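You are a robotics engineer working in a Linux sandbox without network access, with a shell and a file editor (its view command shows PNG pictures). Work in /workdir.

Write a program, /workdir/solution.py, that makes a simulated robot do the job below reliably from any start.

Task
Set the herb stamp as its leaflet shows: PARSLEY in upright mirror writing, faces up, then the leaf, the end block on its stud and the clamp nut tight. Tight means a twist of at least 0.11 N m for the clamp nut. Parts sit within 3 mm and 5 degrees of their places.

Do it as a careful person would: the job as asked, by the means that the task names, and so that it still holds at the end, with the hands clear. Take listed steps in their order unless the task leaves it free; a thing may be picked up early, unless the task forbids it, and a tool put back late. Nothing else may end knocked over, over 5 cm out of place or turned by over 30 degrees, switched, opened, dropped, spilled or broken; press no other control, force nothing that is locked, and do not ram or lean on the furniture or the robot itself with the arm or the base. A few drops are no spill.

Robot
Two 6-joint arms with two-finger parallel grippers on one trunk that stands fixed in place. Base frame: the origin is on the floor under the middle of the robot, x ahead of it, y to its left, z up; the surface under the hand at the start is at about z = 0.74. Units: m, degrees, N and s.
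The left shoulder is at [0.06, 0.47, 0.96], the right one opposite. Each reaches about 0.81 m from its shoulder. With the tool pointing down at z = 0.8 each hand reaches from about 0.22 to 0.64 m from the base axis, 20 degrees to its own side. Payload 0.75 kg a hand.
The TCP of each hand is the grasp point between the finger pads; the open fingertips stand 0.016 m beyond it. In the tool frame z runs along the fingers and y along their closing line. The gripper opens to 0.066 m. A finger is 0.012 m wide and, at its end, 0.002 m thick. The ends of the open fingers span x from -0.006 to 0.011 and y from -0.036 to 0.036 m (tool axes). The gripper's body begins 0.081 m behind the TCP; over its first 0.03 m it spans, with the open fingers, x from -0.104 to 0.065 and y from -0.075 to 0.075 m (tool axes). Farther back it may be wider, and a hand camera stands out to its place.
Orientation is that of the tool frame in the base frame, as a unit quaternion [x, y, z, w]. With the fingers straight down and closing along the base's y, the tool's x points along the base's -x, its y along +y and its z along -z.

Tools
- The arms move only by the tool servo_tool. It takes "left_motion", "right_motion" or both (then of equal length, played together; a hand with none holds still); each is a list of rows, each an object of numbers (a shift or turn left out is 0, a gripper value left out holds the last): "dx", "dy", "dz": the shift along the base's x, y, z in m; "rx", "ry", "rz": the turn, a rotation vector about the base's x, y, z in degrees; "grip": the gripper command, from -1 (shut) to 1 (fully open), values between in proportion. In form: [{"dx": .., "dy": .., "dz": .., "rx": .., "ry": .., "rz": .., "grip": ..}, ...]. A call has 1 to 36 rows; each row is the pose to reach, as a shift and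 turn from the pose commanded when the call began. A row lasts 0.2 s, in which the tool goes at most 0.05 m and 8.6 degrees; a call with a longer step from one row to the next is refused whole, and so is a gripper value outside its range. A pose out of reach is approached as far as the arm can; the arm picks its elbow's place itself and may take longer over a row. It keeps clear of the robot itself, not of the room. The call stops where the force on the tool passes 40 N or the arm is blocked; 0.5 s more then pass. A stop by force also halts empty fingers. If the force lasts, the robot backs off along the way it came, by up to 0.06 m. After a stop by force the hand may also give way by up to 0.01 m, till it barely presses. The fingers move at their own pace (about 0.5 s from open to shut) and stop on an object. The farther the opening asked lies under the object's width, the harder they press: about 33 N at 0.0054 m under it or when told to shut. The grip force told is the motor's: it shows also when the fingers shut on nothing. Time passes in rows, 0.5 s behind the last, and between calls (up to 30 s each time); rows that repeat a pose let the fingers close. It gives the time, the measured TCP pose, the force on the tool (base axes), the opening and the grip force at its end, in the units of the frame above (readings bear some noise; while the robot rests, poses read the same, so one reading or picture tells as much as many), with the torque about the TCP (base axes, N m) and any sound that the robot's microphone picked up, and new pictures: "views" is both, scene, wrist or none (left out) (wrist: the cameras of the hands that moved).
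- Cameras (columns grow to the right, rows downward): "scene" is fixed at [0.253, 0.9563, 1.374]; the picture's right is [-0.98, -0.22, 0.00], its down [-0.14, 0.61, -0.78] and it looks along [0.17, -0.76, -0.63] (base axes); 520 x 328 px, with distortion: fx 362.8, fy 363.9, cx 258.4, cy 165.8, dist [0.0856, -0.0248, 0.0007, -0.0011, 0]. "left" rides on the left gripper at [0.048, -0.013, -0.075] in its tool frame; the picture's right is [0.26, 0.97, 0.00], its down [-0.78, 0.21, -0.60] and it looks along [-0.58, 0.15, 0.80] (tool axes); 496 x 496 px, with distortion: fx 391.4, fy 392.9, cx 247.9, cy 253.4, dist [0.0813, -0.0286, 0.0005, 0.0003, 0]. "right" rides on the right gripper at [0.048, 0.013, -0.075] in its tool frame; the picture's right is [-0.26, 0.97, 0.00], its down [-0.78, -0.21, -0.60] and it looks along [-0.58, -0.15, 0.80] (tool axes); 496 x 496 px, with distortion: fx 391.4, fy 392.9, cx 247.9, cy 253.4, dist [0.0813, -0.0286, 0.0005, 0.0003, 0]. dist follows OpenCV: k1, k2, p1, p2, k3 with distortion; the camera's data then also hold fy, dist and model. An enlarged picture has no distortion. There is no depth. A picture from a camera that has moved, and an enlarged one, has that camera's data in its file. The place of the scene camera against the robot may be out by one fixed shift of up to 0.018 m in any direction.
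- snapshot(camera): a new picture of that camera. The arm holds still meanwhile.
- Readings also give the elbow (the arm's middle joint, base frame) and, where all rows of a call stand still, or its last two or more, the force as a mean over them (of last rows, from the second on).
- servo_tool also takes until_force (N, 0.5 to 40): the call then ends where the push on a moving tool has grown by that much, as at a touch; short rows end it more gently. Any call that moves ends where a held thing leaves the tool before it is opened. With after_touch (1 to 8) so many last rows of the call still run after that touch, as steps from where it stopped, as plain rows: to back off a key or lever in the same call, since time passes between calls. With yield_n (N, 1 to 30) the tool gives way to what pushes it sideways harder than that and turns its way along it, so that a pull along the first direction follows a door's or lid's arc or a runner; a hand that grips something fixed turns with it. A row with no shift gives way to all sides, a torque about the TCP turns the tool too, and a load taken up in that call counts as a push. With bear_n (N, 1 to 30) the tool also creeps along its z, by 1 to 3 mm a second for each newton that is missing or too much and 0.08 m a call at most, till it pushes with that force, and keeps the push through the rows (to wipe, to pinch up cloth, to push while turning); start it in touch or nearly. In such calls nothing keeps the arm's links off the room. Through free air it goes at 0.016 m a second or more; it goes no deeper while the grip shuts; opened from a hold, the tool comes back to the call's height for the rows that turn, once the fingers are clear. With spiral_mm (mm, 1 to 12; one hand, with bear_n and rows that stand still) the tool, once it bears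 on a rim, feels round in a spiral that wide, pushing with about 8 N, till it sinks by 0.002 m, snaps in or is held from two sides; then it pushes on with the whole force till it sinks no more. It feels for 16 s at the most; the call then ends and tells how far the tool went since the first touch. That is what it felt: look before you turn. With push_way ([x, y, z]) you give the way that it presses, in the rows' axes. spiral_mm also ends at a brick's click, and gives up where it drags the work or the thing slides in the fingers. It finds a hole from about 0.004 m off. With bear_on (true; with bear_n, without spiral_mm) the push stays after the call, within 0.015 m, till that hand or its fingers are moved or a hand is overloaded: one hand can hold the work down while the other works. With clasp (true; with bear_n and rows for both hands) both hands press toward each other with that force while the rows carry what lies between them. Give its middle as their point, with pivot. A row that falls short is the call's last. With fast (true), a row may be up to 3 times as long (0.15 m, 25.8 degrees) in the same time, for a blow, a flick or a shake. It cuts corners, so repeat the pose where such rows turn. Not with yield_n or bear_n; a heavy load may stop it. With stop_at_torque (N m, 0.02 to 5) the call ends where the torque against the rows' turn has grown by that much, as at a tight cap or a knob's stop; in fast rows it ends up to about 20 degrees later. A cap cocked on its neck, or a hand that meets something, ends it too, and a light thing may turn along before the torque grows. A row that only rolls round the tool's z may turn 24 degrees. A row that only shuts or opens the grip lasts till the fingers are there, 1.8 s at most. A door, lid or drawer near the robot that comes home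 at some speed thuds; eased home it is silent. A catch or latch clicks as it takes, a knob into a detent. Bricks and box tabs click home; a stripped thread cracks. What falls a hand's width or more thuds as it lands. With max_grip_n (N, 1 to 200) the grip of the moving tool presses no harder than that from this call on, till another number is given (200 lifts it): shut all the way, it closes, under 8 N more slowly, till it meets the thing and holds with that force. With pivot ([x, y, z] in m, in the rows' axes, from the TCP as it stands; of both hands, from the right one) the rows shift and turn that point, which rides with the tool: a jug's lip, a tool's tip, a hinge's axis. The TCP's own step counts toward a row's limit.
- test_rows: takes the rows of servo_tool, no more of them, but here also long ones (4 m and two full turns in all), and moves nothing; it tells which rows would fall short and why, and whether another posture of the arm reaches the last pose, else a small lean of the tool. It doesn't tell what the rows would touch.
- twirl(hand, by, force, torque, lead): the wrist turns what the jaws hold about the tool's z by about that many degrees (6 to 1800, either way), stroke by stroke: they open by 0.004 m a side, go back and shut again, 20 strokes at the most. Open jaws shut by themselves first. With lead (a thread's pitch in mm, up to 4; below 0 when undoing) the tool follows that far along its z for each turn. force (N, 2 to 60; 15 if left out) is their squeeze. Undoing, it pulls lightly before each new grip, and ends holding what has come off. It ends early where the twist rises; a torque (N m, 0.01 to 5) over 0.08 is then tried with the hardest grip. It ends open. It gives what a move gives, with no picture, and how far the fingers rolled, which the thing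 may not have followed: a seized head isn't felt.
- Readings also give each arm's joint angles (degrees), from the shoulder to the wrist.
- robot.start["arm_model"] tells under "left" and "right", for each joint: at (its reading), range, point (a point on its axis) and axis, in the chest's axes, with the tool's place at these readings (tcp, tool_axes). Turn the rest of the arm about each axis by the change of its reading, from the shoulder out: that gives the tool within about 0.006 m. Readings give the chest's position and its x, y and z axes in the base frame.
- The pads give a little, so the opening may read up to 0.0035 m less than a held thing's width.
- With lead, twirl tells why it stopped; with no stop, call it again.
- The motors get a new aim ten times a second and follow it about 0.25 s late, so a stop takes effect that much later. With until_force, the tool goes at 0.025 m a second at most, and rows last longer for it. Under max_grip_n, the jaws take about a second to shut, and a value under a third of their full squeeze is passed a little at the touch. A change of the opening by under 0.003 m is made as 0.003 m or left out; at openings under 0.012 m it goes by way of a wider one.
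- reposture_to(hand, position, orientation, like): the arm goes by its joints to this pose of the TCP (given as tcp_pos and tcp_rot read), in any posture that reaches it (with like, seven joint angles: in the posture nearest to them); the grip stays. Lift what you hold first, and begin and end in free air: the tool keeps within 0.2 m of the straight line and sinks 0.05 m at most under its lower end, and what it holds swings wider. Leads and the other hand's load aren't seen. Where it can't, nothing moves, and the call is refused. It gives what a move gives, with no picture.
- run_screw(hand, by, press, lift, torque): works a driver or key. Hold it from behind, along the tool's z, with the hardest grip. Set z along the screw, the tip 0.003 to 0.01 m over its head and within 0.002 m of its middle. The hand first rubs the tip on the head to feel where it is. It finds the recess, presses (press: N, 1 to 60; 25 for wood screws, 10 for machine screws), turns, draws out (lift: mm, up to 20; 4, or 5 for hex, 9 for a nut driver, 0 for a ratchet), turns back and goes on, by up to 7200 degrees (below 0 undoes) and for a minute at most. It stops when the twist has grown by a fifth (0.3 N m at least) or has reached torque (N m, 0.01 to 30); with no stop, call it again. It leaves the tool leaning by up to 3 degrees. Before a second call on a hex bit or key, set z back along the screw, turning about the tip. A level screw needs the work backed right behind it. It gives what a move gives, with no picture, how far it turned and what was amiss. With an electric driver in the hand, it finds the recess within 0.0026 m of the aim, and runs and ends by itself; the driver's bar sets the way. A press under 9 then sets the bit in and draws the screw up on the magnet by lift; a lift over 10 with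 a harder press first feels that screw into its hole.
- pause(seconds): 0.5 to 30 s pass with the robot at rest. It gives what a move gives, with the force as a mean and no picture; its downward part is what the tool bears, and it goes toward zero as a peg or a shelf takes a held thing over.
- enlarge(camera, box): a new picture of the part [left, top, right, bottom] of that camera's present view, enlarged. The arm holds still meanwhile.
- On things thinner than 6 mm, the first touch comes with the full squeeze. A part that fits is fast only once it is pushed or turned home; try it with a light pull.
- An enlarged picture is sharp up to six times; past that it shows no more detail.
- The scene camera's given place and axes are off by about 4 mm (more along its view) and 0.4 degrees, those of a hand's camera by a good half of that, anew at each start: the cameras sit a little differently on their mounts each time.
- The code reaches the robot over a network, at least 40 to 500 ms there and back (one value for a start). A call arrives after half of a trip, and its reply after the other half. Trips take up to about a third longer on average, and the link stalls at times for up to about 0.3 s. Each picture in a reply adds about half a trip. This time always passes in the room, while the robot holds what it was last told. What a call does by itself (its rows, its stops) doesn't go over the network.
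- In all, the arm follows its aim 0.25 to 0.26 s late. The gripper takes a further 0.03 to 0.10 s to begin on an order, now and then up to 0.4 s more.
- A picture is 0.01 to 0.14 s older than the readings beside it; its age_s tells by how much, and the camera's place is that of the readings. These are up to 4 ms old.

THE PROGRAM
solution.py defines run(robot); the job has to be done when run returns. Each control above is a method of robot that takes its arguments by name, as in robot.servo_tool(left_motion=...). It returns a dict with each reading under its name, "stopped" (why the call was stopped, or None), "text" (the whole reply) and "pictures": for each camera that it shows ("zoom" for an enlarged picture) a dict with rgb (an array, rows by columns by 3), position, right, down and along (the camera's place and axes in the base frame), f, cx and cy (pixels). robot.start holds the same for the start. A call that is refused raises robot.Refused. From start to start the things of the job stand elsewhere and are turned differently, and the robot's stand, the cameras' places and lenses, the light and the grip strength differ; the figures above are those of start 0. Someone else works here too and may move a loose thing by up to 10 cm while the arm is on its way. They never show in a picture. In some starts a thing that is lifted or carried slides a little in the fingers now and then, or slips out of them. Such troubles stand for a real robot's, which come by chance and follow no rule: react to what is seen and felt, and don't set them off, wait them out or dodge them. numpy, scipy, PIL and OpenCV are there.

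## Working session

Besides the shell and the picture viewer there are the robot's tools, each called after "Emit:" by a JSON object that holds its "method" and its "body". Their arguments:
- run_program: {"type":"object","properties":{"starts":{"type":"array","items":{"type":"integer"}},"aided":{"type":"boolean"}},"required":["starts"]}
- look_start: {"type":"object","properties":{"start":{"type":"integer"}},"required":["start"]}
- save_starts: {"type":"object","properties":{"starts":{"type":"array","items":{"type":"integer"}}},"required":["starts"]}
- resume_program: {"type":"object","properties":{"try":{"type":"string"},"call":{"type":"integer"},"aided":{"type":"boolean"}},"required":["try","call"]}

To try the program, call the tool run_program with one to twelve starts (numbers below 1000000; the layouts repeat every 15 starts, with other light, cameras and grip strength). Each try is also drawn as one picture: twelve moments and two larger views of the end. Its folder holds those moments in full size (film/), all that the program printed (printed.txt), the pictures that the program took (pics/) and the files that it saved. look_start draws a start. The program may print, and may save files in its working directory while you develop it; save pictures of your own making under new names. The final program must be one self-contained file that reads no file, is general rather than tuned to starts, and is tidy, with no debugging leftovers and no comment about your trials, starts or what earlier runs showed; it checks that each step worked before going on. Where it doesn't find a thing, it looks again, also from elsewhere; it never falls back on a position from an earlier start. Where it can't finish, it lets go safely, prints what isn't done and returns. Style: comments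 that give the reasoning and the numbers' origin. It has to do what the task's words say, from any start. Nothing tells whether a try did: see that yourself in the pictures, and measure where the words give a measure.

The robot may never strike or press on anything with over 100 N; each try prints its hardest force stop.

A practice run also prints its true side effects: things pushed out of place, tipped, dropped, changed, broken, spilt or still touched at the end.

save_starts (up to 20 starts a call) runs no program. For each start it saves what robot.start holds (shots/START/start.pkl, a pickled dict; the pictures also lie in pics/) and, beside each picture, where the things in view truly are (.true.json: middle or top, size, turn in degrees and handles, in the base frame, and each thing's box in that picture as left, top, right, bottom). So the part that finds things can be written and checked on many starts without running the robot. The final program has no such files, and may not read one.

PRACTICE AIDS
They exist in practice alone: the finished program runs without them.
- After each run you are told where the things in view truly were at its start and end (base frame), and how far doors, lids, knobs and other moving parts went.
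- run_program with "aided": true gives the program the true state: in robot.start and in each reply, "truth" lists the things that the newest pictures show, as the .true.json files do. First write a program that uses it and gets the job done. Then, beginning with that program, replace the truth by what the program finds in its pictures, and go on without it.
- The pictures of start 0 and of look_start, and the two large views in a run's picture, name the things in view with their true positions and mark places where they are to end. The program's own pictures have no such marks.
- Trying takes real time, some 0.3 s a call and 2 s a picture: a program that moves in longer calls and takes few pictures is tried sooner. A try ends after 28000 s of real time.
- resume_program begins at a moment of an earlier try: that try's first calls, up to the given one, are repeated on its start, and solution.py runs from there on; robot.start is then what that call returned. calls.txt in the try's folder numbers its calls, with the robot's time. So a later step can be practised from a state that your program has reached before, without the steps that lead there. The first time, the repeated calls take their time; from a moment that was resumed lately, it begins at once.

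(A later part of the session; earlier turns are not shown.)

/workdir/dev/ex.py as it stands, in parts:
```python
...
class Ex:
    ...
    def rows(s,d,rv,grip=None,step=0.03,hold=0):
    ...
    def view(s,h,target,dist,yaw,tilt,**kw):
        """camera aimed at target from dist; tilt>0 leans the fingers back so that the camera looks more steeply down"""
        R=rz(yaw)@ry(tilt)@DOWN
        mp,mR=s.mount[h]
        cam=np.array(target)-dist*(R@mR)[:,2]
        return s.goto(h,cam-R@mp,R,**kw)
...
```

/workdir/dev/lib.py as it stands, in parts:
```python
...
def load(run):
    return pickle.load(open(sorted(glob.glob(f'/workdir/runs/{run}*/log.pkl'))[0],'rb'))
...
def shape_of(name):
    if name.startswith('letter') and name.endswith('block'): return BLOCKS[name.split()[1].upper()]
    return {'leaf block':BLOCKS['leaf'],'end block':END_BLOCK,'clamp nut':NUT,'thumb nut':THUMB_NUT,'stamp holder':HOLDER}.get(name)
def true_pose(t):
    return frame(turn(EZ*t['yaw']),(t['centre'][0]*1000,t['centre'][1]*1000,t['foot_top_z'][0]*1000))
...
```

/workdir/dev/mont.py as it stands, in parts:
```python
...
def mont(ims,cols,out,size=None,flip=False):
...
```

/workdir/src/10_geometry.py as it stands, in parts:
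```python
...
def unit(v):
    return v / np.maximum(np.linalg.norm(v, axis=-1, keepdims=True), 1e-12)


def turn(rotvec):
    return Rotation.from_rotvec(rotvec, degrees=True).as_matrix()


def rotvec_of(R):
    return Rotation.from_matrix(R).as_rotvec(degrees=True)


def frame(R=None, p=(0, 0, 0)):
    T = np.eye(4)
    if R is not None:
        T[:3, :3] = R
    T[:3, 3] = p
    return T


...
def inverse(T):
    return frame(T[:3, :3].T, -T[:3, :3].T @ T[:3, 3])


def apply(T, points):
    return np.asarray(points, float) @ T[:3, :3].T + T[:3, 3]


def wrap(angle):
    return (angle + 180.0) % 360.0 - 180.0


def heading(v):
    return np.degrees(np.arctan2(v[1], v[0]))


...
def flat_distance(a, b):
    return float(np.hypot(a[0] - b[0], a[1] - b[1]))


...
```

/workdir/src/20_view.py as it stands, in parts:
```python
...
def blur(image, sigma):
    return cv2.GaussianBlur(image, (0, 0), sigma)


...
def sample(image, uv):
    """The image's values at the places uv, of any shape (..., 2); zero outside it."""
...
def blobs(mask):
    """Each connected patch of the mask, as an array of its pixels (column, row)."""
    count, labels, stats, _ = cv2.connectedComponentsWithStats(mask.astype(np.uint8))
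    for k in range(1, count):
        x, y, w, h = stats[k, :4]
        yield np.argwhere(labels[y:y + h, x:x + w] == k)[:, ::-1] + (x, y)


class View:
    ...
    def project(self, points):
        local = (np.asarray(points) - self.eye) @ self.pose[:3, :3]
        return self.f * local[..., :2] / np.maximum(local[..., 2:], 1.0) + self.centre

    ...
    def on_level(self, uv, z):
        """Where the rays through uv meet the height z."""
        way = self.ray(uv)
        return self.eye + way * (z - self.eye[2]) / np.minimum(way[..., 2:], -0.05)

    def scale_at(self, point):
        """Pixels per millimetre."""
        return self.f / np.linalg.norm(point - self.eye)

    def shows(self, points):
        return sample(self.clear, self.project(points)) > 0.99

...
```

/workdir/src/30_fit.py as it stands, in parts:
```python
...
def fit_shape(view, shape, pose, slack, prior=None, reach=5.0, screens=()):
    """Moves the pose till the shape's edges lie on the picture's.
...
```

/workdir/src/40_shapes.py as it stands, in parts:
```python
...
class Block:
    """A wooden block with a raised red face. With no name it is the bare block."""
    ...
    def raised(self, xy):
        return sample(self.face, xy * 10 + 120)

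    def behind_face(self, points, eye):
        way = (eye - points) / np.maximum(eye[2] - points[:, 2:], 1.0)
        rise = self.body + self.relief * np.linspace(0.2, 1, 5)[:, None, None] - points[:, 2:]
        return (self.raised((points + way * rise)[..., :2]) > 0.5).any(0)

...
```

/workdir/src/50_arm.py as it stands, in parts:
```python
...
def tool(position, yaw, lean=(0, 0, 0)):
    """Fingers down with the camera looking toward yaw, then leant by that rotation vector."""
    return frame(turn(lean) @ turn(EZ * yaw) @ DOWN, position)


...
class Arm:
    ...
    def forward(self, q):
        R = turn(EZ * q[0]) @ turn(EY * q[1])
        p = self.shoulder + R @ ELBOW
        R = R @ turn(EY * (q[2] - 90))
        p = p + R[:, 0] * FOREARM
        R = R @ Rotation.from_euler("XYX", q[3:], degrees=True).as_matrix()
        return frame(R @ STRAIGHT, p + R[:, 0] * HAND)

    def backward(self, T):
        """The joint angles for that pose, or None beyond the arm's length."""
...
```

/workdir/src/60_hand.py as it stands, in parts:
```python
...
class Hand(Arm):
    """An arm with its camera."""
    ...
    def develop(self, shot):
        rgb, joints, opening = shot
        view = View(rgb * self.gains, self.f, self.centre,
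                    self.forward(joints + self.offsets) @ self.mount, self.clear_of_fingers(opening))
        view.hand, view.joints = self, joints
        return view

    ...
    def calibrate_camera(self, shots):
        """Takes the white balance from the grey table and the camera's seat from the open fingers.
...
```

```bash
cd /workdir && cat solution.py dev/lib.py dev/rec.py dev/mont.py
```

```text
import sys; sys.path.insert(0,'/workdir/dev')
from lib import *
from rec import Rec
def run(robot):
    robot=Rec(robot); hands=[Hand(robot,s) for s in('left','right')]
    cells=np.array([(x,y,TABLE+15) for x in range(260,801,20) for y in range(-480,661,20)],float)
    cells=cells[np.min([np.hypot(*(cells-h.shoulder)[:,:2].T) for h in hands],0)<745]
    C=[]
    for h in hands:
        clear=cv2.erode(h.clear_of_fingers(66),disc(25),borderValue=0)
        for b,r,yo,lean in itertools.product(range(-90,91,10),range(240,600,50),(-50,-25,0,25,50),(-20,-5,10)):
            p=h.shoulder*(1,1,0)+turn(EZ*b)@(r,0,980); T=tool(p,b+yo,turn(EZ*(b+yo))@(0,-lean,0))
            if not(240<p[0]<600) or h.spare(T)<3: continue
            v=View(None,h.f,h.centre,T@h.mount,clear); d=cells-v.eye; n=np.linalg.norm(d,axis=1)
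            C.append((h,T,v.shows(cells)&(n<430)&(-d[:,2]/n>np.cos(np.radians(45)))))
    M=np.array([c[2] for c in C]); left=np.ones(len(cells),bool); out=[]
    while True:
        g=(M&left).sum(1); k=g.argmax()
        if g[k]<8: break
        left&=~M[k]; out.append(C[k])
    shots=[]
    hands[0].move(tool((260,600,980),0))
    for h in hands[::-1]:
        for _,T,_ in sorted([c for c in out if c[0] is h],key=lambda c:-abs(c[1][1,3]-h.shoulder[1])*0+c[1][1,3]*(-1 if h.side=='right' else 1)):
            h.move(T); shots.append((h.side,h.shoot()))
        h.move(tool((260,np.sign(h.shoulder[1])*600,980),0))
    pickle.dump((robot.start,[(s,(np.round(a).astype(np.uint8),b,c)) for s,(a,b,c) in shots],robot.truth),open('survey.pkl','wb'))
"""development: loads the program's sections into one namespace, and reads logs"""
import glob,pickle,os,sys
for _f in sorted(glob.glob('/workdir/src/[0-9]*.py')):
    exec(compile(open(_f).read(),_f,'exec'))
from mont import mont
from scipy.optimize import least_squares
def load(run):
    return pickle.load(open(sorted(glob.glob(f'/workdir/runs/{run}*/log.pkl'))[0],'rb'))
def raw_view(c):
    rgb=c['rgb']; clear=np.ones(rgb.shape[:2],np.float32)
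    if 'dist' in c:
        K=np.array([[c['f'],0,c['cx']],[0,c['fy'],c['cy']],[0,0,1]]); K2=K.copy(); K2[1,1]=c['f']
        rgb=cv2.undistort(rgb,K,c['dist'],None,K2); clear=cv2.undistort(clear,K,c['dist'],None,K2)
    A=Rotation.from_matrix(np.array([c['right'],c['down'],c['along']]).T).as_matrix()
    return View(rgb.astype(np.float32),c['f'],(c['cx'],c['cy']),frame(A,c['position']*1000),clear)
def shape_of(name):
    if name.startswith('letter') and name.endswith('block'): return BLOCKS[name.split()[1].upper()]
    return {'leaf block':BLOCKS['leaf'],'end block':END_BLOCK,'clamp nut':NUT,'thumb nut':THUMB_NUT,'stamp holder':HOLDER}.get(name)
def true_pose(t):
    return frame(turn(EZ*t['yaw']),(t['centre'][0]*1000,t['centre'][1]*1000,t['foot_top_z'][0]*1000))
def draw(view,fits,zoom=1,step=None):
    im=cv2.resize(np.clip(view.rgb[...,::-1],0,255).astype(np.uint8),None,fx=zoom,fy=zoom,interpolation=cv2.INTER_CUBIC)
    for f in fits:
        e,_=seen_edges(view,f.shape,f.pose,step or max(f.shape.step,4/zoom/view.scale_at(f.pose[:3,3])))
        for uv,k in zip(view.project(apply(f.pose,e[:,:3])),e[:,9]):
            cv2.circle(im,tuple(np.round(((uv+0.5)*zoom-0.5)*4).astype(int).tolist()),4,[(0,255,0),(255,0,255),(255,255,0),(0,255,255)][int(k)],-1,cv2.LINE_AA,2)
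    return im
def calibrate(items,names,rounds=4,reach=3,free=(1,1,1,1,1,1),slack=(30,30,30,10,10,10)):
    """items: [view, shape, pose]; names: [(object, attribute)] shared numbers to refine"""
    for it in range(rounds):
        H=np.eye(len(names))*1e-2; g=np.zeros(len(names)); sup=[]
        for item in items:
            v,s,T=item[:3]
            f=fit_shape(v,s,T,slack,reach=reach); T=item[2]=f.pose; sup.append(f.support)
            eye=apply(inverse(T),v.eye); st=max(s.step,3/v.scale_at(T[:3,3]))
            e=s.edges(eye,st); ok=v.shows(apply(T,e[:,:3]))
            P,uv,n=edges_in_picture(v,T,e); off,cl=find_steps(v,uv,n,e[:,9],reach)
            w=cl*ok/(1+(off/(0.5*reach))**2)**2
            push=np.stack([((v.project(P+0.1*a)-uv)*n).sum(1)*10 for a in (EX,EY,EZ)],1)
            J=np.hstack([push,np.radians(np.cross(P-T[:3,3],push))]); Jp=[]
            for o,a in names:
                x=getattr(o,a); col=np.zeros(len(e))
                for d in (1e-4,-1e-4):
                    setattr(o,a,x+d); e2=s.edges(eye,st); setattr(o,a,x)
                    if len(e2)==len(e): col=((v.project(apply(T,e2[:,:3]))-uv)*n).sum(1)/d; break
                Jp.append(np.where(np.abs(col)>200,0,col))
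            Jp=np.array(Jp).T; A=J.T@(J*w[:,None])+np.diag(1/np.array(slack,float)**2); B=J.T@(Jp*w[:,None])
            H+=Jp.T@(Jp*w[:,None])-B.T@np.linalg.solve(A,B); g+=Jp.T@(w*off)-B.T@np.linalg.solve(A,J.T@(w*off))
        d=np.linalg.solve(H,g)
        for (o,a),x in zip(names,d): setattr(o,a,getattr(o,a)+x)
        print(' '.join('%s=%.2f(%.2f)'%(a,getattr(o,a),s) for (o,a),s in zip(names,np.sqrt(np.diag(np.linalg.inv(H))))),'support %.2f'%np.mean(sup))
def shift_search(v,s,T,radius=14):
    """crude: slide the shape in the picture to where the most edge strength is"""
    c=apply(T,(s.low+s.high)/2); p=v.patch(c,np.linalg.norm(s.high-s.low)/2+radius+5,2.0)
    e,_=seen_edges(p,s,T,1.5); P,uv,n=edges_in_picture(p,T,e)
    m=blur(p.map(s.stuff),1.5); g=np.dstack([cv2.Sobel(m,-1,1,0),cv2.Sobel(m,-1,0,1)])
    k=e[:,9]==RIM
    if k.sum()<5: return T
    D=np.array(list(itertools.product(np.arange(-2*radius,2*radius+1,1.5),repeat=2)))
    sc=np.tanh(-(sample(g,uv[k][None]+D[:,None])*n[k]).sum(2)*2).mean(1); d=D[np.argmax(sc)]/2
    return frame(T[:3,:3],T[:3,3]+p.pose[:3,:2]@d)
def noted(runs):
    for run in runs:
        log=load(run); T={}
        for i,(n,kw,r) in enumerate(log):
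            for t in r.get('truth') or []: T[t['name']]=t
            if n=='note':
                z=log[i+1][2].get('pictures',{}).get('zoom') if log[i+1:] and log[i+1][0]=='enlarge' else None
                yield run,T[kw],list(log[i-1][2]['pictures'].values())[0],z
"""development: a robot that logs its calls"""
import pickle
class Rec:
    def __init__(s,robot):
        s.r=robot; s.start=robot.start; s.Refused=robot.Refused; s.log=[('start',{},robot.start)]; s.truth={}; s.take(robot.start)
    def take(s,r):
        for t in r.get('truth') or []: s.truth[t['name']]=t
    def __getattr__(s,name):
        def f(**kw):
            r=getattr(s.r,name)(**kw); s.log.append((name,kw,r)); s.take(r); return r
        return f
    def note(s,*a): s.log.append(('note',a,{}))
    def save(s): pickle.dump(s.log,open('log.pkl','wb'))
import sys,cv2,numpy as np,glob
def mont(ims,cols,out,size=None,flip=False):
    ims=[i[::-1,::-1] if flip else i for i in ims]
    if size: ims=[cv2.resize(i,(size,int(round(size*i.shape[0]/i.shape[1]))),interpolation=cv2.INTER_AREA) for i in ims]
    h=max(i.shape[0] for i in ims); w=max(i.shape[1] for i in ims)
    rows=(len(ims)+cols-1)//cols
    M=np.zeros((rows*h,cols*w,3),np.uint8)
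    for k,i in enumerate(ims):
        if i.ndim==2: i=np.dstack([i]*3)
        M[k//cols*h:k//cols*h+i.shape[0],k%cols*w:k%cols*w+i.shape[1]]=i
    cv2.imwrite(out,M)
if __name__=='__main__':
    run,cols,size=sys.argv[1],int(sys.argv[2]),int(sys.argv[3])
    ims=[]
    for n in sys.argv[4:]:
        f=sorted(glob.glob(f'/workdir/runs/{run}*/pics/{int(n):03d}_*.png'))
        f=[x for x in f if 'scene' not in x] or f
        i=cv2.imread(f[0])
        if 'scene' not in f[0]: i=i[::-1,::-1].copy()
        cv2.putText(i,n,(5,20),0,0.7,(0,255,0),2); ims.append(i)
    mont(ims,cols,'/workdir/tmp/m.png',size)
```

```bash
cd /workdir && cat > dev/sv.py <<'EOF'
from lib import *
class Fake:
    def __init__(s,start): s.start=start
def survey(n):
    start,shots,truth=pickle.load(open(f'/workdir/runs/014_start{n}/survey.pkl','rb'))
    hands={s:Hand(Fake(start),s) for s in('left','right')}
    shots=[(s,(a.astype(np.float32),b,c)) for s,(a,b,c) in shots]
    return start,hands,shots,truth
if __name__=='__main__':
    n=int(sys.argv[1]); start,hands,shots,truth=survey(n)
    for s,h in hands.items():
        m0=h.mount.copy(); ok=h.calibrate_camera([x for k,x in shots if k==s]); print(s,ok,np.round((inverse(m0)@h.mount)[:3,3],1),np.round(h.gains,2))
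    ims=[np.clip(hands[s].develop(x).rgb[...,::-1],0,255).astype(np.uint8) for s,x in shots]
    mont(ims,5,'/workdir/tmp/m.png',380,True)
    for k,t in truth.items(): print(k,np.round(np.array(t['centre'])*1000),t.get('yaw'),t.get('size'))
EOF
cd dev && time python sv.py 110
```

```text
left True [ 2.6  1.  -2.5] [0.96 1.01 1.03]
right True [-0.1  0.  -1.5] [0.96 1.   1.04]
stamp holder [545.  -2. 758.] -95.0 [0.206, 0.038, 0.035]
letter e block [343. 355. 755.] -5.0 [0.017, 0.022, 0.03]
letter s block [333. 130. 755.] -160.0 [0.017, 0.022, 0.03]
letter a block [681. 263. 755.] -127.0 [0.017, 0.022, 0.03]
letter p block [518. 226. 755.] -151.0 [0.017, 0.022, 0.03]
leaf block [447.  36. 755.] 129.0 [0.017, 0.022, 0.03]
letter y block [347. 178. 755.] 163.0 [0.017, 0.022, 0.03]
letter r block [417. 351. 755.] 3.0 [0.017, 0.022, 0.03]
letter l block [581. 153. 748.] 35.0 [0.017, 0.022, 0.03]
end block [395. 293. 748.] -36.0 [0.052, 0.022, 0.016]
clamp nut [ 487. -136.  746.] -166.0 [0.026, 0.026, 0.012]
thumb nut [ 514. -210.  747.] -90.0 [0.028, 0.028, 0.015]
letter t block [539. 329. 763.] -90.0 [0.017, 0.022, 0.03]
letter f block [487. 413. 763.] -90.0 [0.017, 0.022, 0.03]
letter board [539. 350. 746.] -90.0 [0.176, 0.16, 0.013]
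press screw [ 619. -210.  776.] -90.0 [0.025, 0.025, 0.065]
bridge bar [ 439. -355.  746.] -87.0 [0.126, 0.028, 0.013]
screw holder [ 619. -210.  757.] -90.0 [0.06, 0.06, 0.034]
ribbon die [ 449. -510.  747.] -90.0 [0.044, 0.044, 0.014]
extruder barrel [ 629. -520.  780.] -90.0 [0.053, 0.053, 0.08]
leaflet [ 833. -355.  873.] -90.0 [0.42, 0.193, 0.265]
piston [ 541. -555.  753.] -90.0 [0.044, 0.044, 0.026]
clover die [ 459. -590.  747.] -90.0 [0.044, 0.044, 0.014]
square die [ 464. -670.  747.] -90.0 [0.044, 0.044, 0.014]
clay slug [ 629. -615.  767.] -90.0 [0.04, 0.04, 0.054]
letter v block [591. 287. 763.] -90.0 [0.017, 0.022, 0.03]
letter b block [591. 371. 763.] -90.0 [0.017, 0.022, 0.03]
herb marker [619. 115. 743.] -89.0 [0.17, 0.026, 0.007]
real	0m1.871s
user	0m1.975s
sys	0m0.115s
```

View /workdir/tmp/m.png

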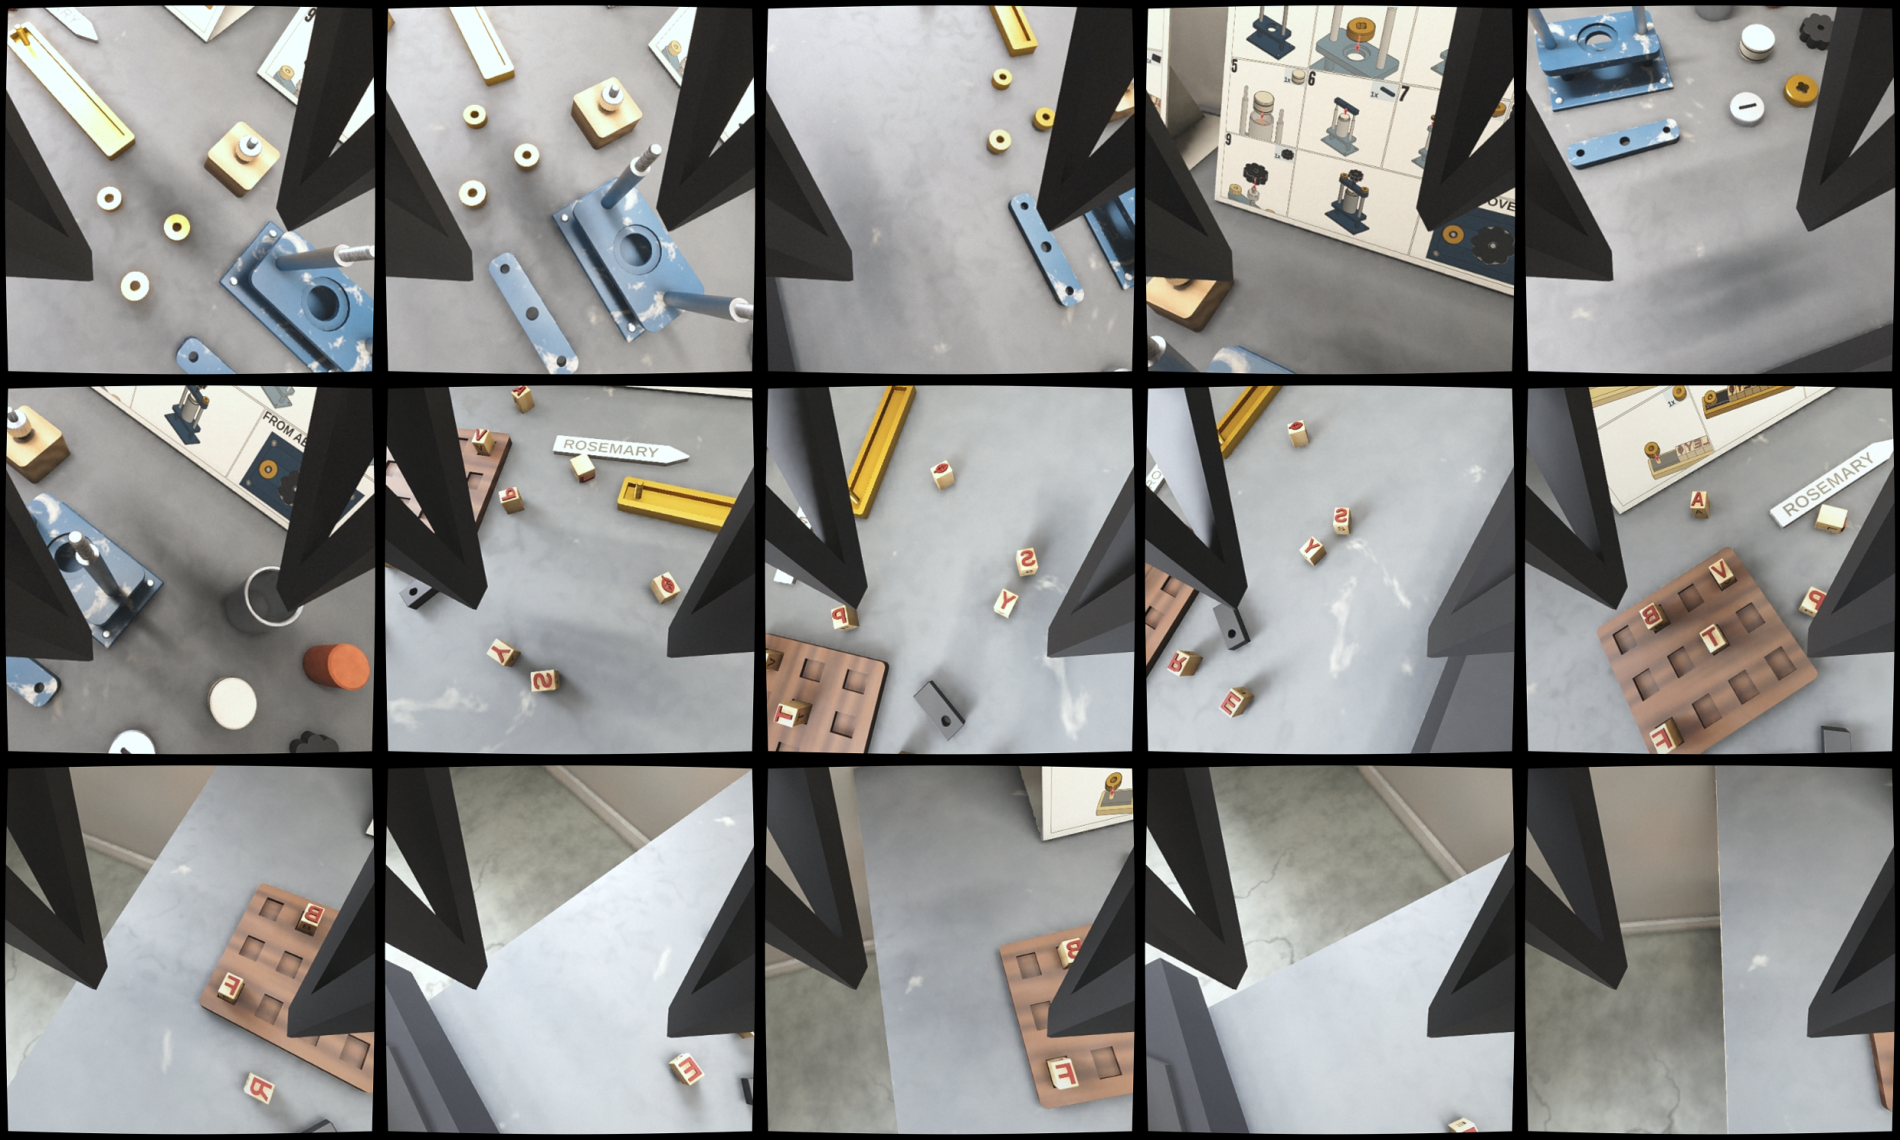

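View /workdir/start0/pics/000_scene.png

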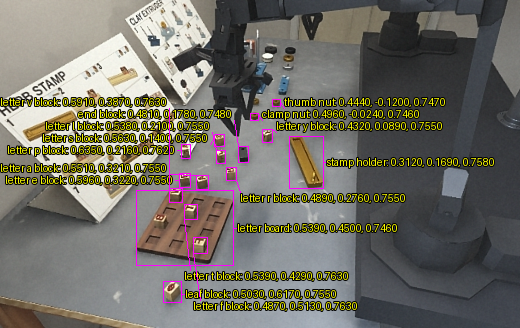

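```bash
cd /workdir && cat > dev/sv2.py <<'EOF'
from sv import *
# colour statistics of glyph / wood / table at blocks
ims=[]
for n in range(105,117):
    start,hands,shots,truth=survey(n)
    out=[]
    for s,h in hands.items():
        m0=h.mount.copy(); ok=h.calibrate_camera([x for k,x in shots if k==s]); out.append((ok,np.round((inverse(m0)@h.mount)[:3,3],1).tolist(),np.round(h.gains,2).tolist()))
    print(n,len(shots),[(a,b,['%.2f'%x for x in c]) for a,b,c in out])
    V=[hands[s].develop(x) for s,x in shots]
    v=max(V,key=lambda v:len([b for b in blobs(v.map('red')*v.clear>0.5) if 40<len(b)<500]))
    ims+=[np.clip(v.rgb[...,::-1],0,255).astype(np.uint8),np.clip(np.dstack([v.map('brass'),v.map('wood'),v.map('red')])*255,0,255).astype(np.uint8)]
mont(ims,6,'/workdir/tmp/m.png',320,True)
EOF
cd dev && time python sv2.py
```

```text
105 14 [(True, [1.0, -2.1, -0.2], ['0.96', '1.00', '1.04']), (True, [1.0, -0.7, -1.1], ['1.01', '1.00', '0.99'])]
106 15 [(True, [-0.9, -1.3, 3.1], ['0.95', '0.99', '1.07']), (True, [-0.9, -0.1, -2.6], ['0.95', '0.99', '1.06'])]
107 14 [(True, [-0.1, 2.0, 0.6], ['0.94', '1.00', '1.07']), (True, [3.0, -1.6, -2.1], ['0.99', '0.99', '1.02'])]
108 13 [(True, [1.7, -1.8, -5.0], ['0.93', '0.99', '1.10']), (True, [0.4, 1.9, -3.6], ['0.97', '0.98', '1.05'])]
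109 13 [(True, [-1.8, 2.8, 0.6], ['0.93', '0.99', '1.10']), (True, [0.1, -0.2, -1.8], ['0.95', '0.98', '1.08'])]
110 15 [(True, [2.6, 1.0, -2.5], ['0.96', '1.01', '1.03']), (True, [-0.1, 0.0, -1.5], ['0.96', '1.00', '1.04'])]
111 14 [(True, [-1.1, -0.9, -2.8], ['0.99', '1.01', '1.00']), (True, [0.5, -1.3, 3.8], ['1.07', '1.00', '0.94'])]
112 14 [(True, [0.5, -2.3, -3.4], ['0.99', '0.97', '1.04']), (True, [0.6, -1.5, -2.8], ['0.99', '0.98', '1.03'])]
113 14 [(True, [1.4, 1.2, 1.6], ['0.93', '0.99', '1.09']), (True, [-0.2, -0.7, -2.3], ['0.99', '0.98', '1.03'])]
114 15 [(True, [-1.4, -0.4, -1.4], ['0.98', '0.99', '1.03']), (True, [0.1, -1.8, -3.7], ['1.05', '0.99', '0.96'])]
115 15 [(True, [1.4, -0.5, -1.9], ['0.95', '1.01', '1.04']), (True, [-0.2, 1.8, -5.0], ['1.00', '1.00', '1.01'])]
116 13 [(True, [0.4, 1.2, 0.9], ['1.00', '1.00', '0.99']), (True, [-2.9, -4.4, -1.5], ['0.98', '1.00', '1.02'])]
real	0m12.609s
user	0m12.291s
sys	0m0.429s
```

View /workdir/tmp/m.png

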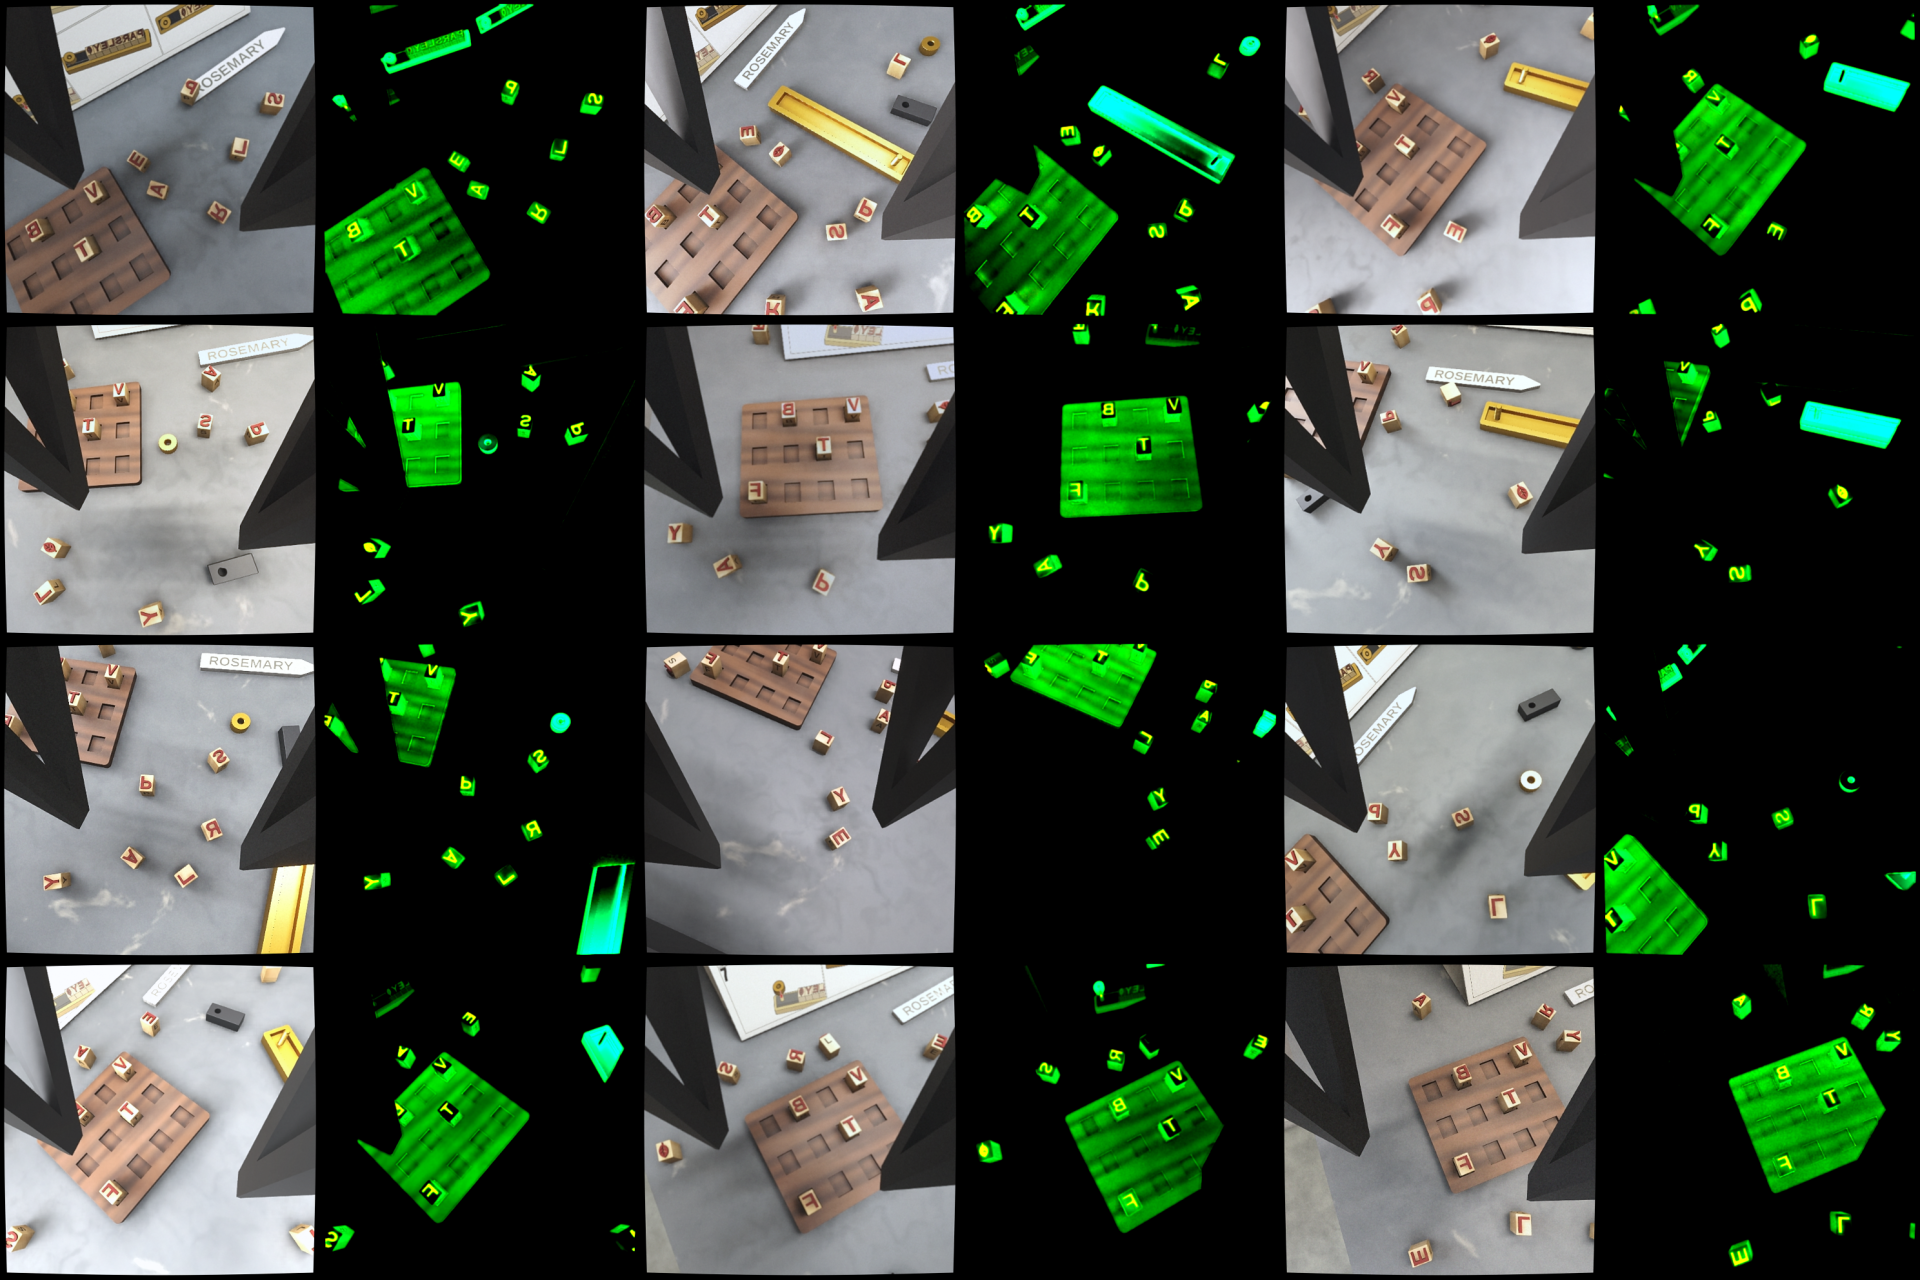

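```bash
cd /workdir && cat > src/45_find.py <<'EOF'


# ---------------------------------------------------------------------------------------------
# Finding things in pictures
# ---------------------------------------------------------------------------------------------

class Grid:
    """A level raster over the table: columns run along x, rows along y."""

    def __init__(self, low, high, scale):
        self.low, self.scale = np.array(low[:2], float), scale
        self.xy = np.dstack(np.meshgrid(*(np.arange(a, b + 1e-6, 1 / scale)
                                          for a, b in zip(low[:2], high[:2]))))

    def points(self, z):
        return np.dstack([self.xy, np.full(self.xy.shape[:2], z)])

    def cells(self, points):
        return (np.asarray(points)[..., :2] - self.low) * self.scale

    def lay(self, view, image, z):
        """The view's image, laid on the level z."""
        shrink = view.scale_at(self.points(z).mean((0, 1))) / self.scale
        return sample(blur(image, 0.4 * shrink) if shrink > 1.5 else image, view.project(self.points(z)))


def around(point, radius, scale):
    return Grid(np.asarray(point[:2]) - radius, np.asarray(point[:2]) + radius, scale)


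def correlation(a, b):
    a, b = a - a.mean(), b - b.mean()
    return float(a @ b / (np.linalg.norm(a) * np.linalg.norm(b) + 1e-6))


def face_likeness(view, block, pose):
    """How well the red in the picture matches the block's glyph, from -1 to 1."""
    spots = Grid((-8, -10.5), (8, 10.5), 3.0).points(block.body)
    red = block.behind_face(spots.reshape(-1, 3), apply(inverse(pose), view.eye))
    red = np.maximum(red.reshape(spots.shape[:2]), block.raised(spots[..., :2]))
    red = blur(red, 3.0 * max(1.0 / view.scale_at(pose[:3, 3]), 0.2))
    shown = view.shows(apply(pose, spots))
    if shown.mean() < 0.6:
        return 0.0
    return correlation(red[shown], sample(view.map("r-g"), view.project(apply(pose, spots)))[shown])


class FaceReader:
    """Tells which glyph a red patch is, by trying each in every turn."""
    scale, radius, play = 1.5, 14, 2

    def __init__(self):
        self.tries = list(itertools.product(BLOCKS.values(), range(0, 360, 10)))
        spots = around((0, 0), self.radius, self.scale).xy
        turned = [spots @ turn(EZ * yaw)[:2, :2] for _, yaw in self.tries]
        self.glyphs = np.array([blur(block.raised(xy), 0.8) for (block, _), xy in zip(self.tries, turned)])
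        self.tops = np.array([(np.abs(xy) < (8.5, 11.5)).all(2).ravel() for xy in turned], np.float32)

    def guesses(self, view, point):
        """The likeliest blocks and poses, for a glyph whose flanks' middle is about at point."""
        grid = around(point, self.radius + self.play, self.scale)
        windows = np.lib.stride_tricks.sliding_window_view(
            grid.lay(view, view.map("r-g"), point[2]), self.glyphs.shape[1:])
        flat = windows.reshape(-1, self.tops.shape[1])
        # Seen aslant, the red flanks widen the strokes.
        slant = (view.eye - point)[1::-1] / (view.eye[2] - point[2]) * Block.relief / 2 * self.scale
        glyphs = np.max([np.roll(self.glyphs, np.round(k * slant).astype(int), (1, 2))
                         for k in (-1, 0, 1)], 0).reshape(len(self.tries), -1)
        area = self.tops.sum(1, keepdims=True)
        glyphs = unit(self.tops * (glyphs - (glyphs * self.tops).sum(1, keepdims=True) / area))
        spread = self.tops @ flat.T ** 2 - (self.tops @ flat.T) ** 2 / area
        scores = glyphs @ flat.T / np.sqrt(np.maximum(spread, 0) + 0.1)
        taken = []
        for k in np.argsort(-scores.max(1)):
            block, yaw = self.tries[k]
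            if scores[k].max() < max(0.5, scores.max() - 0.12) or len(taken) == 3:
                return
            if not any(block is b and abs(wrap(yaw - y)) < 45 for b, y in taken):
                taken.append((block, yaw))
                row, column = np.unravel_index(scores[k].argmax(), windows.shape[:2])
                x, y = point[:2] + np.array([column, row]) / self.scale - self.play
                yield block, frame(turn(EZ * yaw), (x, y, point[2] - Block.body - Block.relief / 2))

    def standing_blocks(self, view, near=None, radius=None):
        """Fits of the blocks that stand face up in the view, optionally only near some point."""
        found = []
        for pixels in blobs(view.map("red") * view.clear > 0.35):
            point = view.on_level(pixels.mean(0), TABLE + 30)
            size = np.ptp(view.on_level(pixels, TABLE + 30), axis=0)[:2]
            if not 9 < size.max() < 34 or view.eye[2] - point[2] < 0.5 * np.linalg.norm(view.eye - point):
                continue
            if near is not None and flat_distance(point, near) > radius:
                continue
            # The middle of a glyph's convex hull is close to the middle of its block.
            hull = cv2.moments(cv2.convexHull(pixels.astype(np.float32)))
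            if hull["m00"] < 20:
                continue
            point = view.on_level(np.array([hull["m10"], hull["m01"]]) / hull["m00"], TABLE + 30)
            fits = []
            for block, pose in self.guesses(view, point):
                patch = view.patch(point - 12 * EZ, 34, np.clip(1.5 * view.scale_at(point), 2, 4))
                fits.append(fit_shape(patch, block, pose, (10, 10, 8, 3, 3, 10), reach=4.0))
                fits[-1].likeness = face_likeness(view, block, fits[-1].pose)
            fits.sort(key=lambda fit: -fit.likeness)
            if fits and fits[0].likeness > 0.7:
                fits[0].lead = fits[0].likeness - (fits[1].likeness if fits[1:] else 0)
                found.append(fits[0])
        return found
EOF
cat > dev/sv3.py <<'EOF'
from sv import *
import time
R=FaceReader(); out={}
for n in map(int,sys.argv[1:]):
    start,hands,shots,truth=survey(n)
    for s,h in hands.items(): h.calibrate_camera([x for k,x in shots if k==s])
    T={shape_of(k).name:true_pose(t) for k,t in truth.items() if isinstance(shape_of(k),Block)}
    t0=time.time(); rows=[]
    for i,(s,x) in enumerate(shots):
        v=hands[s].develop(x)
        for f in R.standing_blocks(v):
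            t=T.get(f.shape.name); 
            d=flat_distance(t[:3,3],f.pose[:3,3]) if t is not None else 999; dy=wrap(heading(f.pose[:3,0])-heading(t[:3,0])) if t is not None else 0
            rows.append((i,f.shape.name,f.likeness,f.lead,f.support,d,dy))
    good=[r for r in rows if r[5]<45 and abs(r[6])<15]
    print(n,'t %.1f'%(time.time()-t0),len(good),'min like %.2f'%min(r[2] for r in good),'med %.2f'%np.median([r[2] for r in good]),'missing',set(T)-{r[1] for r in good})
    for r in rows:
        if r not in good: print('   bad %d %s like %.2f lead %.2f sup %.2f d %.0f dyaw %.0f'%r)
EOF
cd dev && time python sv3.py 105 106 107 108 109 110 111 112 113 114 115 116
```

```text
105 t 2.1 33 min like 0.93 med 0.96 missing set()
   bad 5 P like 0.74 lead 0.05 sup 0.04 d 738 dyaw 111
106 t 1.9 32 min like 0.94 med 0.97 missing set()
   bad 6 V like 0.72 lead 0.00 sup 0.37 d 187 dyaw -74
107 t 1.8 30 min like 0.91 med 0.95 missing set()
   bad 9 Y like 0.71 lead 0.05 sup 0.20 d 303 dyaw 67
108 t 1.5 30 min like 0.93 med 0.97 missing set()
   bad 0 V like 0.85 lead 0.02 sup 0.50 d 138 dyaw -103
109 t 1.5 23 min like 0.92 med 0.95 missing set()
   bad 6 Y like 0.86 lead 0.86 sup 0.37 d 319 dyaw 73
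110 t 1.4 28 min like 0.94 med 0.97 missing {'L'}
   bad 6 leaf like 0.83 lead 0.01 sup 0.15 d 135 dyaw 78
111 t 2.1 34 min like 0.93 med 0.97 missing set()
   bad 0 Y like 0.75 lead 0.02 sup 0.32 d 155 dyaw 175
   bad 8 leaf like 0.95 lead 0.01 sup 0.64 d 19 dyaw 180
   bad 12 F like 0.84 lead 0.01 sup 0.66 d 113 dyaw 178
112 t 2.2 31 min like 0.94 med 0.95 missing {'S'}
   bad 0 Y like 0.76 lead 0.05 sup 0.14 d 277 dyaw -158
   bad 1 T like 0.75 lead 0.75 sup 0.43 d 74 dyaw -19
   bad 6 T like 0.72 lead 0.00 sup 0.22 d 159 dyaw -109
   bad 7 V like 0.80 lead 0.02 sup 0.30 d 153 dyaw 40
   bad 8 leaf like 0.83 lead 0.02 sup 0.21 d 197 dyaw 37
113 t 1.8 34 min like 0.94 med 0.97 missing set()
114 t 2.4 34 min like 0.90 med 0.95 missing set()
115 t 1.6 29 min like 0.90 med 0.96 missing {'L'}
116 t 1.7 31 min like 0.95 med 0.97 missing set()
real	0m32.825s
user	0m53.174s
sys	0m0.275s
```

```bash
cd /workdir && cat > src/65_calibrate.py <<'EOF'


class Calibration:
    """Finds what the joints' readings are off by, from blocks that were seen from several places.

    A block that has not moved must come out at one place, at its known height, in every view."""
    # The task gives 2 to 6 degrees for the hand; most of that is in the wrist's soft joints.
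    spread = np.array([1.2, 1.0, 1.0, 3.0, 3.0, 1.5])

    def __init__(self, hands):
        self.hands, self.sightings = hands, []

    def add(self, view, fit, landmark):
        top = apply(fit.pose, EZ * Block.body)
        self.sightings.append((view.hand, view.joints, apply(inverse(view.pose), top), landmark))

    def solve(self):
        landmarks = list(dict.fromkeys(sighting[3] for sighting in self.sightings))
        size = 12 + 3 * len(landmarks)
        for width in (30.0, 10.0, 4.0, 3.0, 3.0):
            places, slopes, sharpness = [], [], []
            for hand, joints, seen, _ in self.sightings:
                q = joints + hand.offsets
                camera = hand.forward(q) @ hand.mount
                places.append(apply(camera, seen))
                slopes.append(np.stack([apply(hand.forward(q + 0.01 * e) @ hand.mount, seen) - places[-1]
                                        for e in np.eye(6)], 1) * 100)
                # A block's direction is known far better than its distance.
                way, far = unit(places[-1] - camera[:3, 3]), np.linalg.norm(seen)
                along = np.outer(way, way)
                sharpness.append((np.eye(3) - along) / (0.6 + 0.002 * far) + along / (0.6 + 0.02 * far))
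            middles = {mark: np.median([p for p, s in zip(places, self.sightings) if s[3] == mark], axis=0)
                       for mark in landmarks} if width == 30.0 else middles
            normal, pull = np.zeros((size, size)), np.zeros(size)

            def count(rows, miss):
                weight = 1 / (1 + miss @ miss / width ** 2)
                normal[...] += weight * rows.T @ rows
                pull[...] -= weight * rows.T @ miss

            for (hand, _, _, mark), place, slope, sharp in zip(self.sightings, places, slopes, sharpness):
                rows, h, m = np.zeros((3, size)), 6 * self.hands.index(hand), 12 + 3 * landmarks.index(mark)
                rows[:, h:h + 6], rows[:, m:m + 3] = slope, -np.eye(3)
                count(sharp @ rows, sharp @ (place - middles[mark]))
            for k, mark in enumerate(landmarks):
                level, doubt = mark.level
                count(np.eye(size)[None, 14 + 3 * k] / doubt, (middles[mark][2:] - level - Block.body) / doubt)
            prior = np.r_[1 / self.spread ** 2, 1 / self.spread ** 2, np.full(size - 12, 1e-6)]
            pull[:12] -= prior[:12] * np.r_[self.hands[0].offsets, self.hands[1].offsets]
            covariance = np.linalg.inv(normal + np.diag(prior))
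            step = covariance @ pull
            for k, hand in enumerate(self.hands):
                hand.offsets = hand.offsets + step[6 * k:6 * k + 6]
                hand.offset_doubt = covariance[6 * k:6 * k + 6, 6 * k:6 * k + 6]
            middles = {mark: middles[mark] + step[12 + 3 * k:15 + 3 * k] for k, mark in enumerate(landmarks)}
        return middles
EOF
cat > dev/sv4.py <<'EOF'
from sv import *
import time
R=FaceReader()
class Mark:
    def __init__(s,name): s.name=name; s.level=(TABLE+8,4.0) if name in 'TFVB' else (TABLE,0.5)
def prepared(n):
    start,hands,shots,truth=survey(n)
    for s,h in hands.items(): h.calibrate_camera([x for k,x in shots if k==s])
    C=Calibration(list(hands.values())); M={k:Mark(k) for k in BLOCKS}
    for i,(s,x) in enumerate(shots):
        v=hands[s].develop(x)
        for f in R.standing_blocks(v):
            if f.likeness>0.88: C.add(v,f,M[f.shape.name])
    mid=C.solve()
    return start,hands,shots,truth,C,mid
if __name__=='__main__':
  for n in map(int,sys.argv[1:]):
    start,hands,shots,truth,C,mid=prepared(n)
    T={shape_of(k).name:true_pose(t) for k,t in truth.items() if isinstance(shape_of(k),Block)}
    E=np.array([p-apply(T[m.name],EZ*Block.body) for m,p in mid.items()])
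    res=np.array([apply(h.forward(j+h.offsets)@h.mount,s)-mid[m] for h,j,s,m in C.sightings])
    print(n,'err mean',np.round(E.mean(0),1),'sd',np.round(E.std(0),1),'res',np.round(res.std(0),1),[sum(s[0] is h for s in C.sightings) for h in C.hands])
    for h in C.hands:
        q=h.backward(tool((400,np.sign(h.shoulder[1])*200,770),0)); J=np.stack([rotvec_of(h.forward(q+0.01*e)[:3,:3]@h.forward(q)[:3,:3].T)*100 for e in np.eye(6)],1)
        print('    ',h.side,np.round(h.offsets,1),np.round(np.sqrt(np.diag(h.offset_doubt)),1),'tilt sd',np.round(np.sqrt(np.diag(J@h.offset_doubt@J.T)),2))
EOF
cd dev && time python sv4.py 105 106 107 108 109 110 111 112 113 114 115 116
```

```text
105 err mean [-4.   6.8 -1. ] sd [2.9 1.7 2. ] res [1.4 1.1 2.6] [33, 0]
     left [-0.   0.1 -0.3  2.8  2.5  1.4] [1.2 0.2 0.3 0.2 0.3 0.1] tilt sd [0.22 0.22 1.2 ]
     right [0. 0. 0. 0. 0. 0.] [1.2 1.  1.  3.  3.  1.5] tilt sd [2.68 2.93 2.82]
106 err mean [ 4.1  0.6 -0.1] sd [0.6 0.9 0.2] res [1.3 1.1 1.9] [32, 0]
     left [ 0.  -0.4  0.6  0.3 -1.2 -0.1] [1.2 0.2 0.3 0.2 0.3 0.2] tilt sd [0.19 0.24 1.19]
     right [0. 0. 0. 0. 0. 0.] [1.2 1.  1.  3.  3.  1.5] tilt sd [2.68 2.93 2.82]
107 err mean [-0.8  0.3 -0.4] sd [1.3 0.8 2. ] res [3.6 2.2 3.5] [24, 6]
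     left [-0.3 -0.2  0.1  1.4  0.8  1.2] [0.6 0.2 0.3 0.3 0.3 0.2] tilt sd [0.25 0.24 0.6 ]
     right [-1.  -0.   0.2  2.9  0.5  2.8] [0.5 0.5 0.8 0.6 0.8 0.7] tilt sd [0.53 0.48 0.78]
108 err mean [-0.5  4.4 -0.1] sd [1.1 0.7 0.3] res [2.1 1.1 2.3] [29, 1]
     left [-0.3 -0.1  0.2  2.5  0.9  0.2] [0.9 0.2 0.3 0.2 0.3 0.2] tilt sd [0.16 0.2  0.94]
     right [ 0.5  0.  -0.1  1.8 -0.7 -0.4] [1.  0.7 0.9 2.  1.9 1.4] tilt sd [1.47 1.19 2.79]
109 err mean [ 5.9 -2.1  0.1] sd [1.5 1.1 0.9] res [1.7 1.  2.9] [18, 5]
     left [ 0.4 -0.4  0.  -1.  -1.   2.3] [0.8 0.4 0.6 0.5 0.5 0.3] tilt sd [0.34 0.33 0.89]
     right [-0.3 -0.5 -0.4  2.  -0.6 -0. ] [0.8 0.5 0.8 1.  1.6 1. ] tilt sd [0.78 1.2  1.39]
110 err mean [ 8.5 10.4 -0.2] sd [2.3 2.5 0.3] res [1.4 1.1 2.2] [28, 0]
     left [ 0.  -0.3  0.4  3.6 -1.8 -0.6] [1.2 0.2 0.3 0.1 0.3 0.2] tilt sd [0.15 0.18 1.2 ]
     right [0. 0. 0. 0. 0. 0.] [1.2 1.  1.  3.  3.  1.5] tilt sd [2.68 2.93 2.82]
111 err mean [-5.2 -6.2  0.1] sd [1.8 1.1 0.4] res [1.7 1.6 2.9] [32, 3]
     left [ 0.2 -0.4  0.3 -2.3  1.   0.9] [0.8 0.3 0.3 0.2 0.3 0.1] tilt sd [0.18 0.22 0.76]
     right [ 0.7 -0.4 -0.  -1.8  1.6 -0.6] [0.8 0.6 0.9 1.1 1.4 1.2] tilt sd [0.57 1.02 1.57]
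112 err mean [ 0.1  0.2 -0.1] sd [0.5 0.9 0.3] res [2.1 1.7 2.1] [15, 16]
     left [-0.2 -0.1 -0.   0.6  0.5  0.5] [0.3 0.2 0.5 0.3 0.6 0.3] tilt sd [0.24 0.38 0.42]
     right [ 0.9 -0.1  0.3 -2.2 -1.  -1.5] [0.4 0.3 0.4 0.2 0.4 0.3] tilt sd [0.21 0.28 0.33]
113 err mean [6.  4.  0.1] sd [1.1 1.2 0.3] res [0.7 0.4 1.7] [34, 0]
     left [-0.  -0.3  0.2  1.6 -1.2 -3. ] [1.2 0.2 0.3 0.2 0.3 0.2] tilt sd [0.23 0.21 1.2 ]
     right [0. 0. 0. 0. 0. 0.] [1.2 1.  1.  3.  3.  1.5] tilt sd [2.68 2.93 2.82]
114 err mean [ 0.4 -5.4 -0.2] sd [0.6 1.3 0.3] res [1.6 1.8 2.6] [31, 3]
     left [-0.6 -0.   0.4  0.3 -1.5 -2.2] [0.4 0.2 0.3 0.2 0.4 0.2] tilt sd [0.19 0.23 0.4 ]
     right [-1.  -0.4  0.1  0.7  2.2  2.1] [1.  0.5 0.7 1.2 0.9 0.7] tilt sd [0.94 0.58 1.48]
115 err mean [ 4.3 -2.2 -0.2] sd [0.6 0.8 0.5] res [3.1 2.6 3.9] [27, 2]
     left [ 1.9 -0.3 -0.1 -5.   0.  -1.4] [0.5 0.2 0.4 0.2 0.4 0.2] tilt sd [0.2  0.23 0.51]
     right [-0.2 -0.4 -0.1  0.8 -0.5 -0.9] [0.9 0.6 0.8 1.3 1.2 1.1] tilt sd [0.53 1.13 1.85]
116 err mean [-10.6 -11.2   0.1] sd [2.2 1.8 0.3] res [1.9 1.5 3.1] [31, 0]
     left [-0.1 -0.4  0.1 -3.   2.8  2. ] [1.2 0.2 0.3 0.2 0.3 0.2] tilt sd [0.19 0.22 1.19]
     right [0. 0. 0. 0. 0. 0.] [1.2 1.  1.  3.  3.  1.5] tilt sd [2.68 2.93 2.82]
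real	0m31.028s
user	0m50.098s
sys	0m0.377s
```

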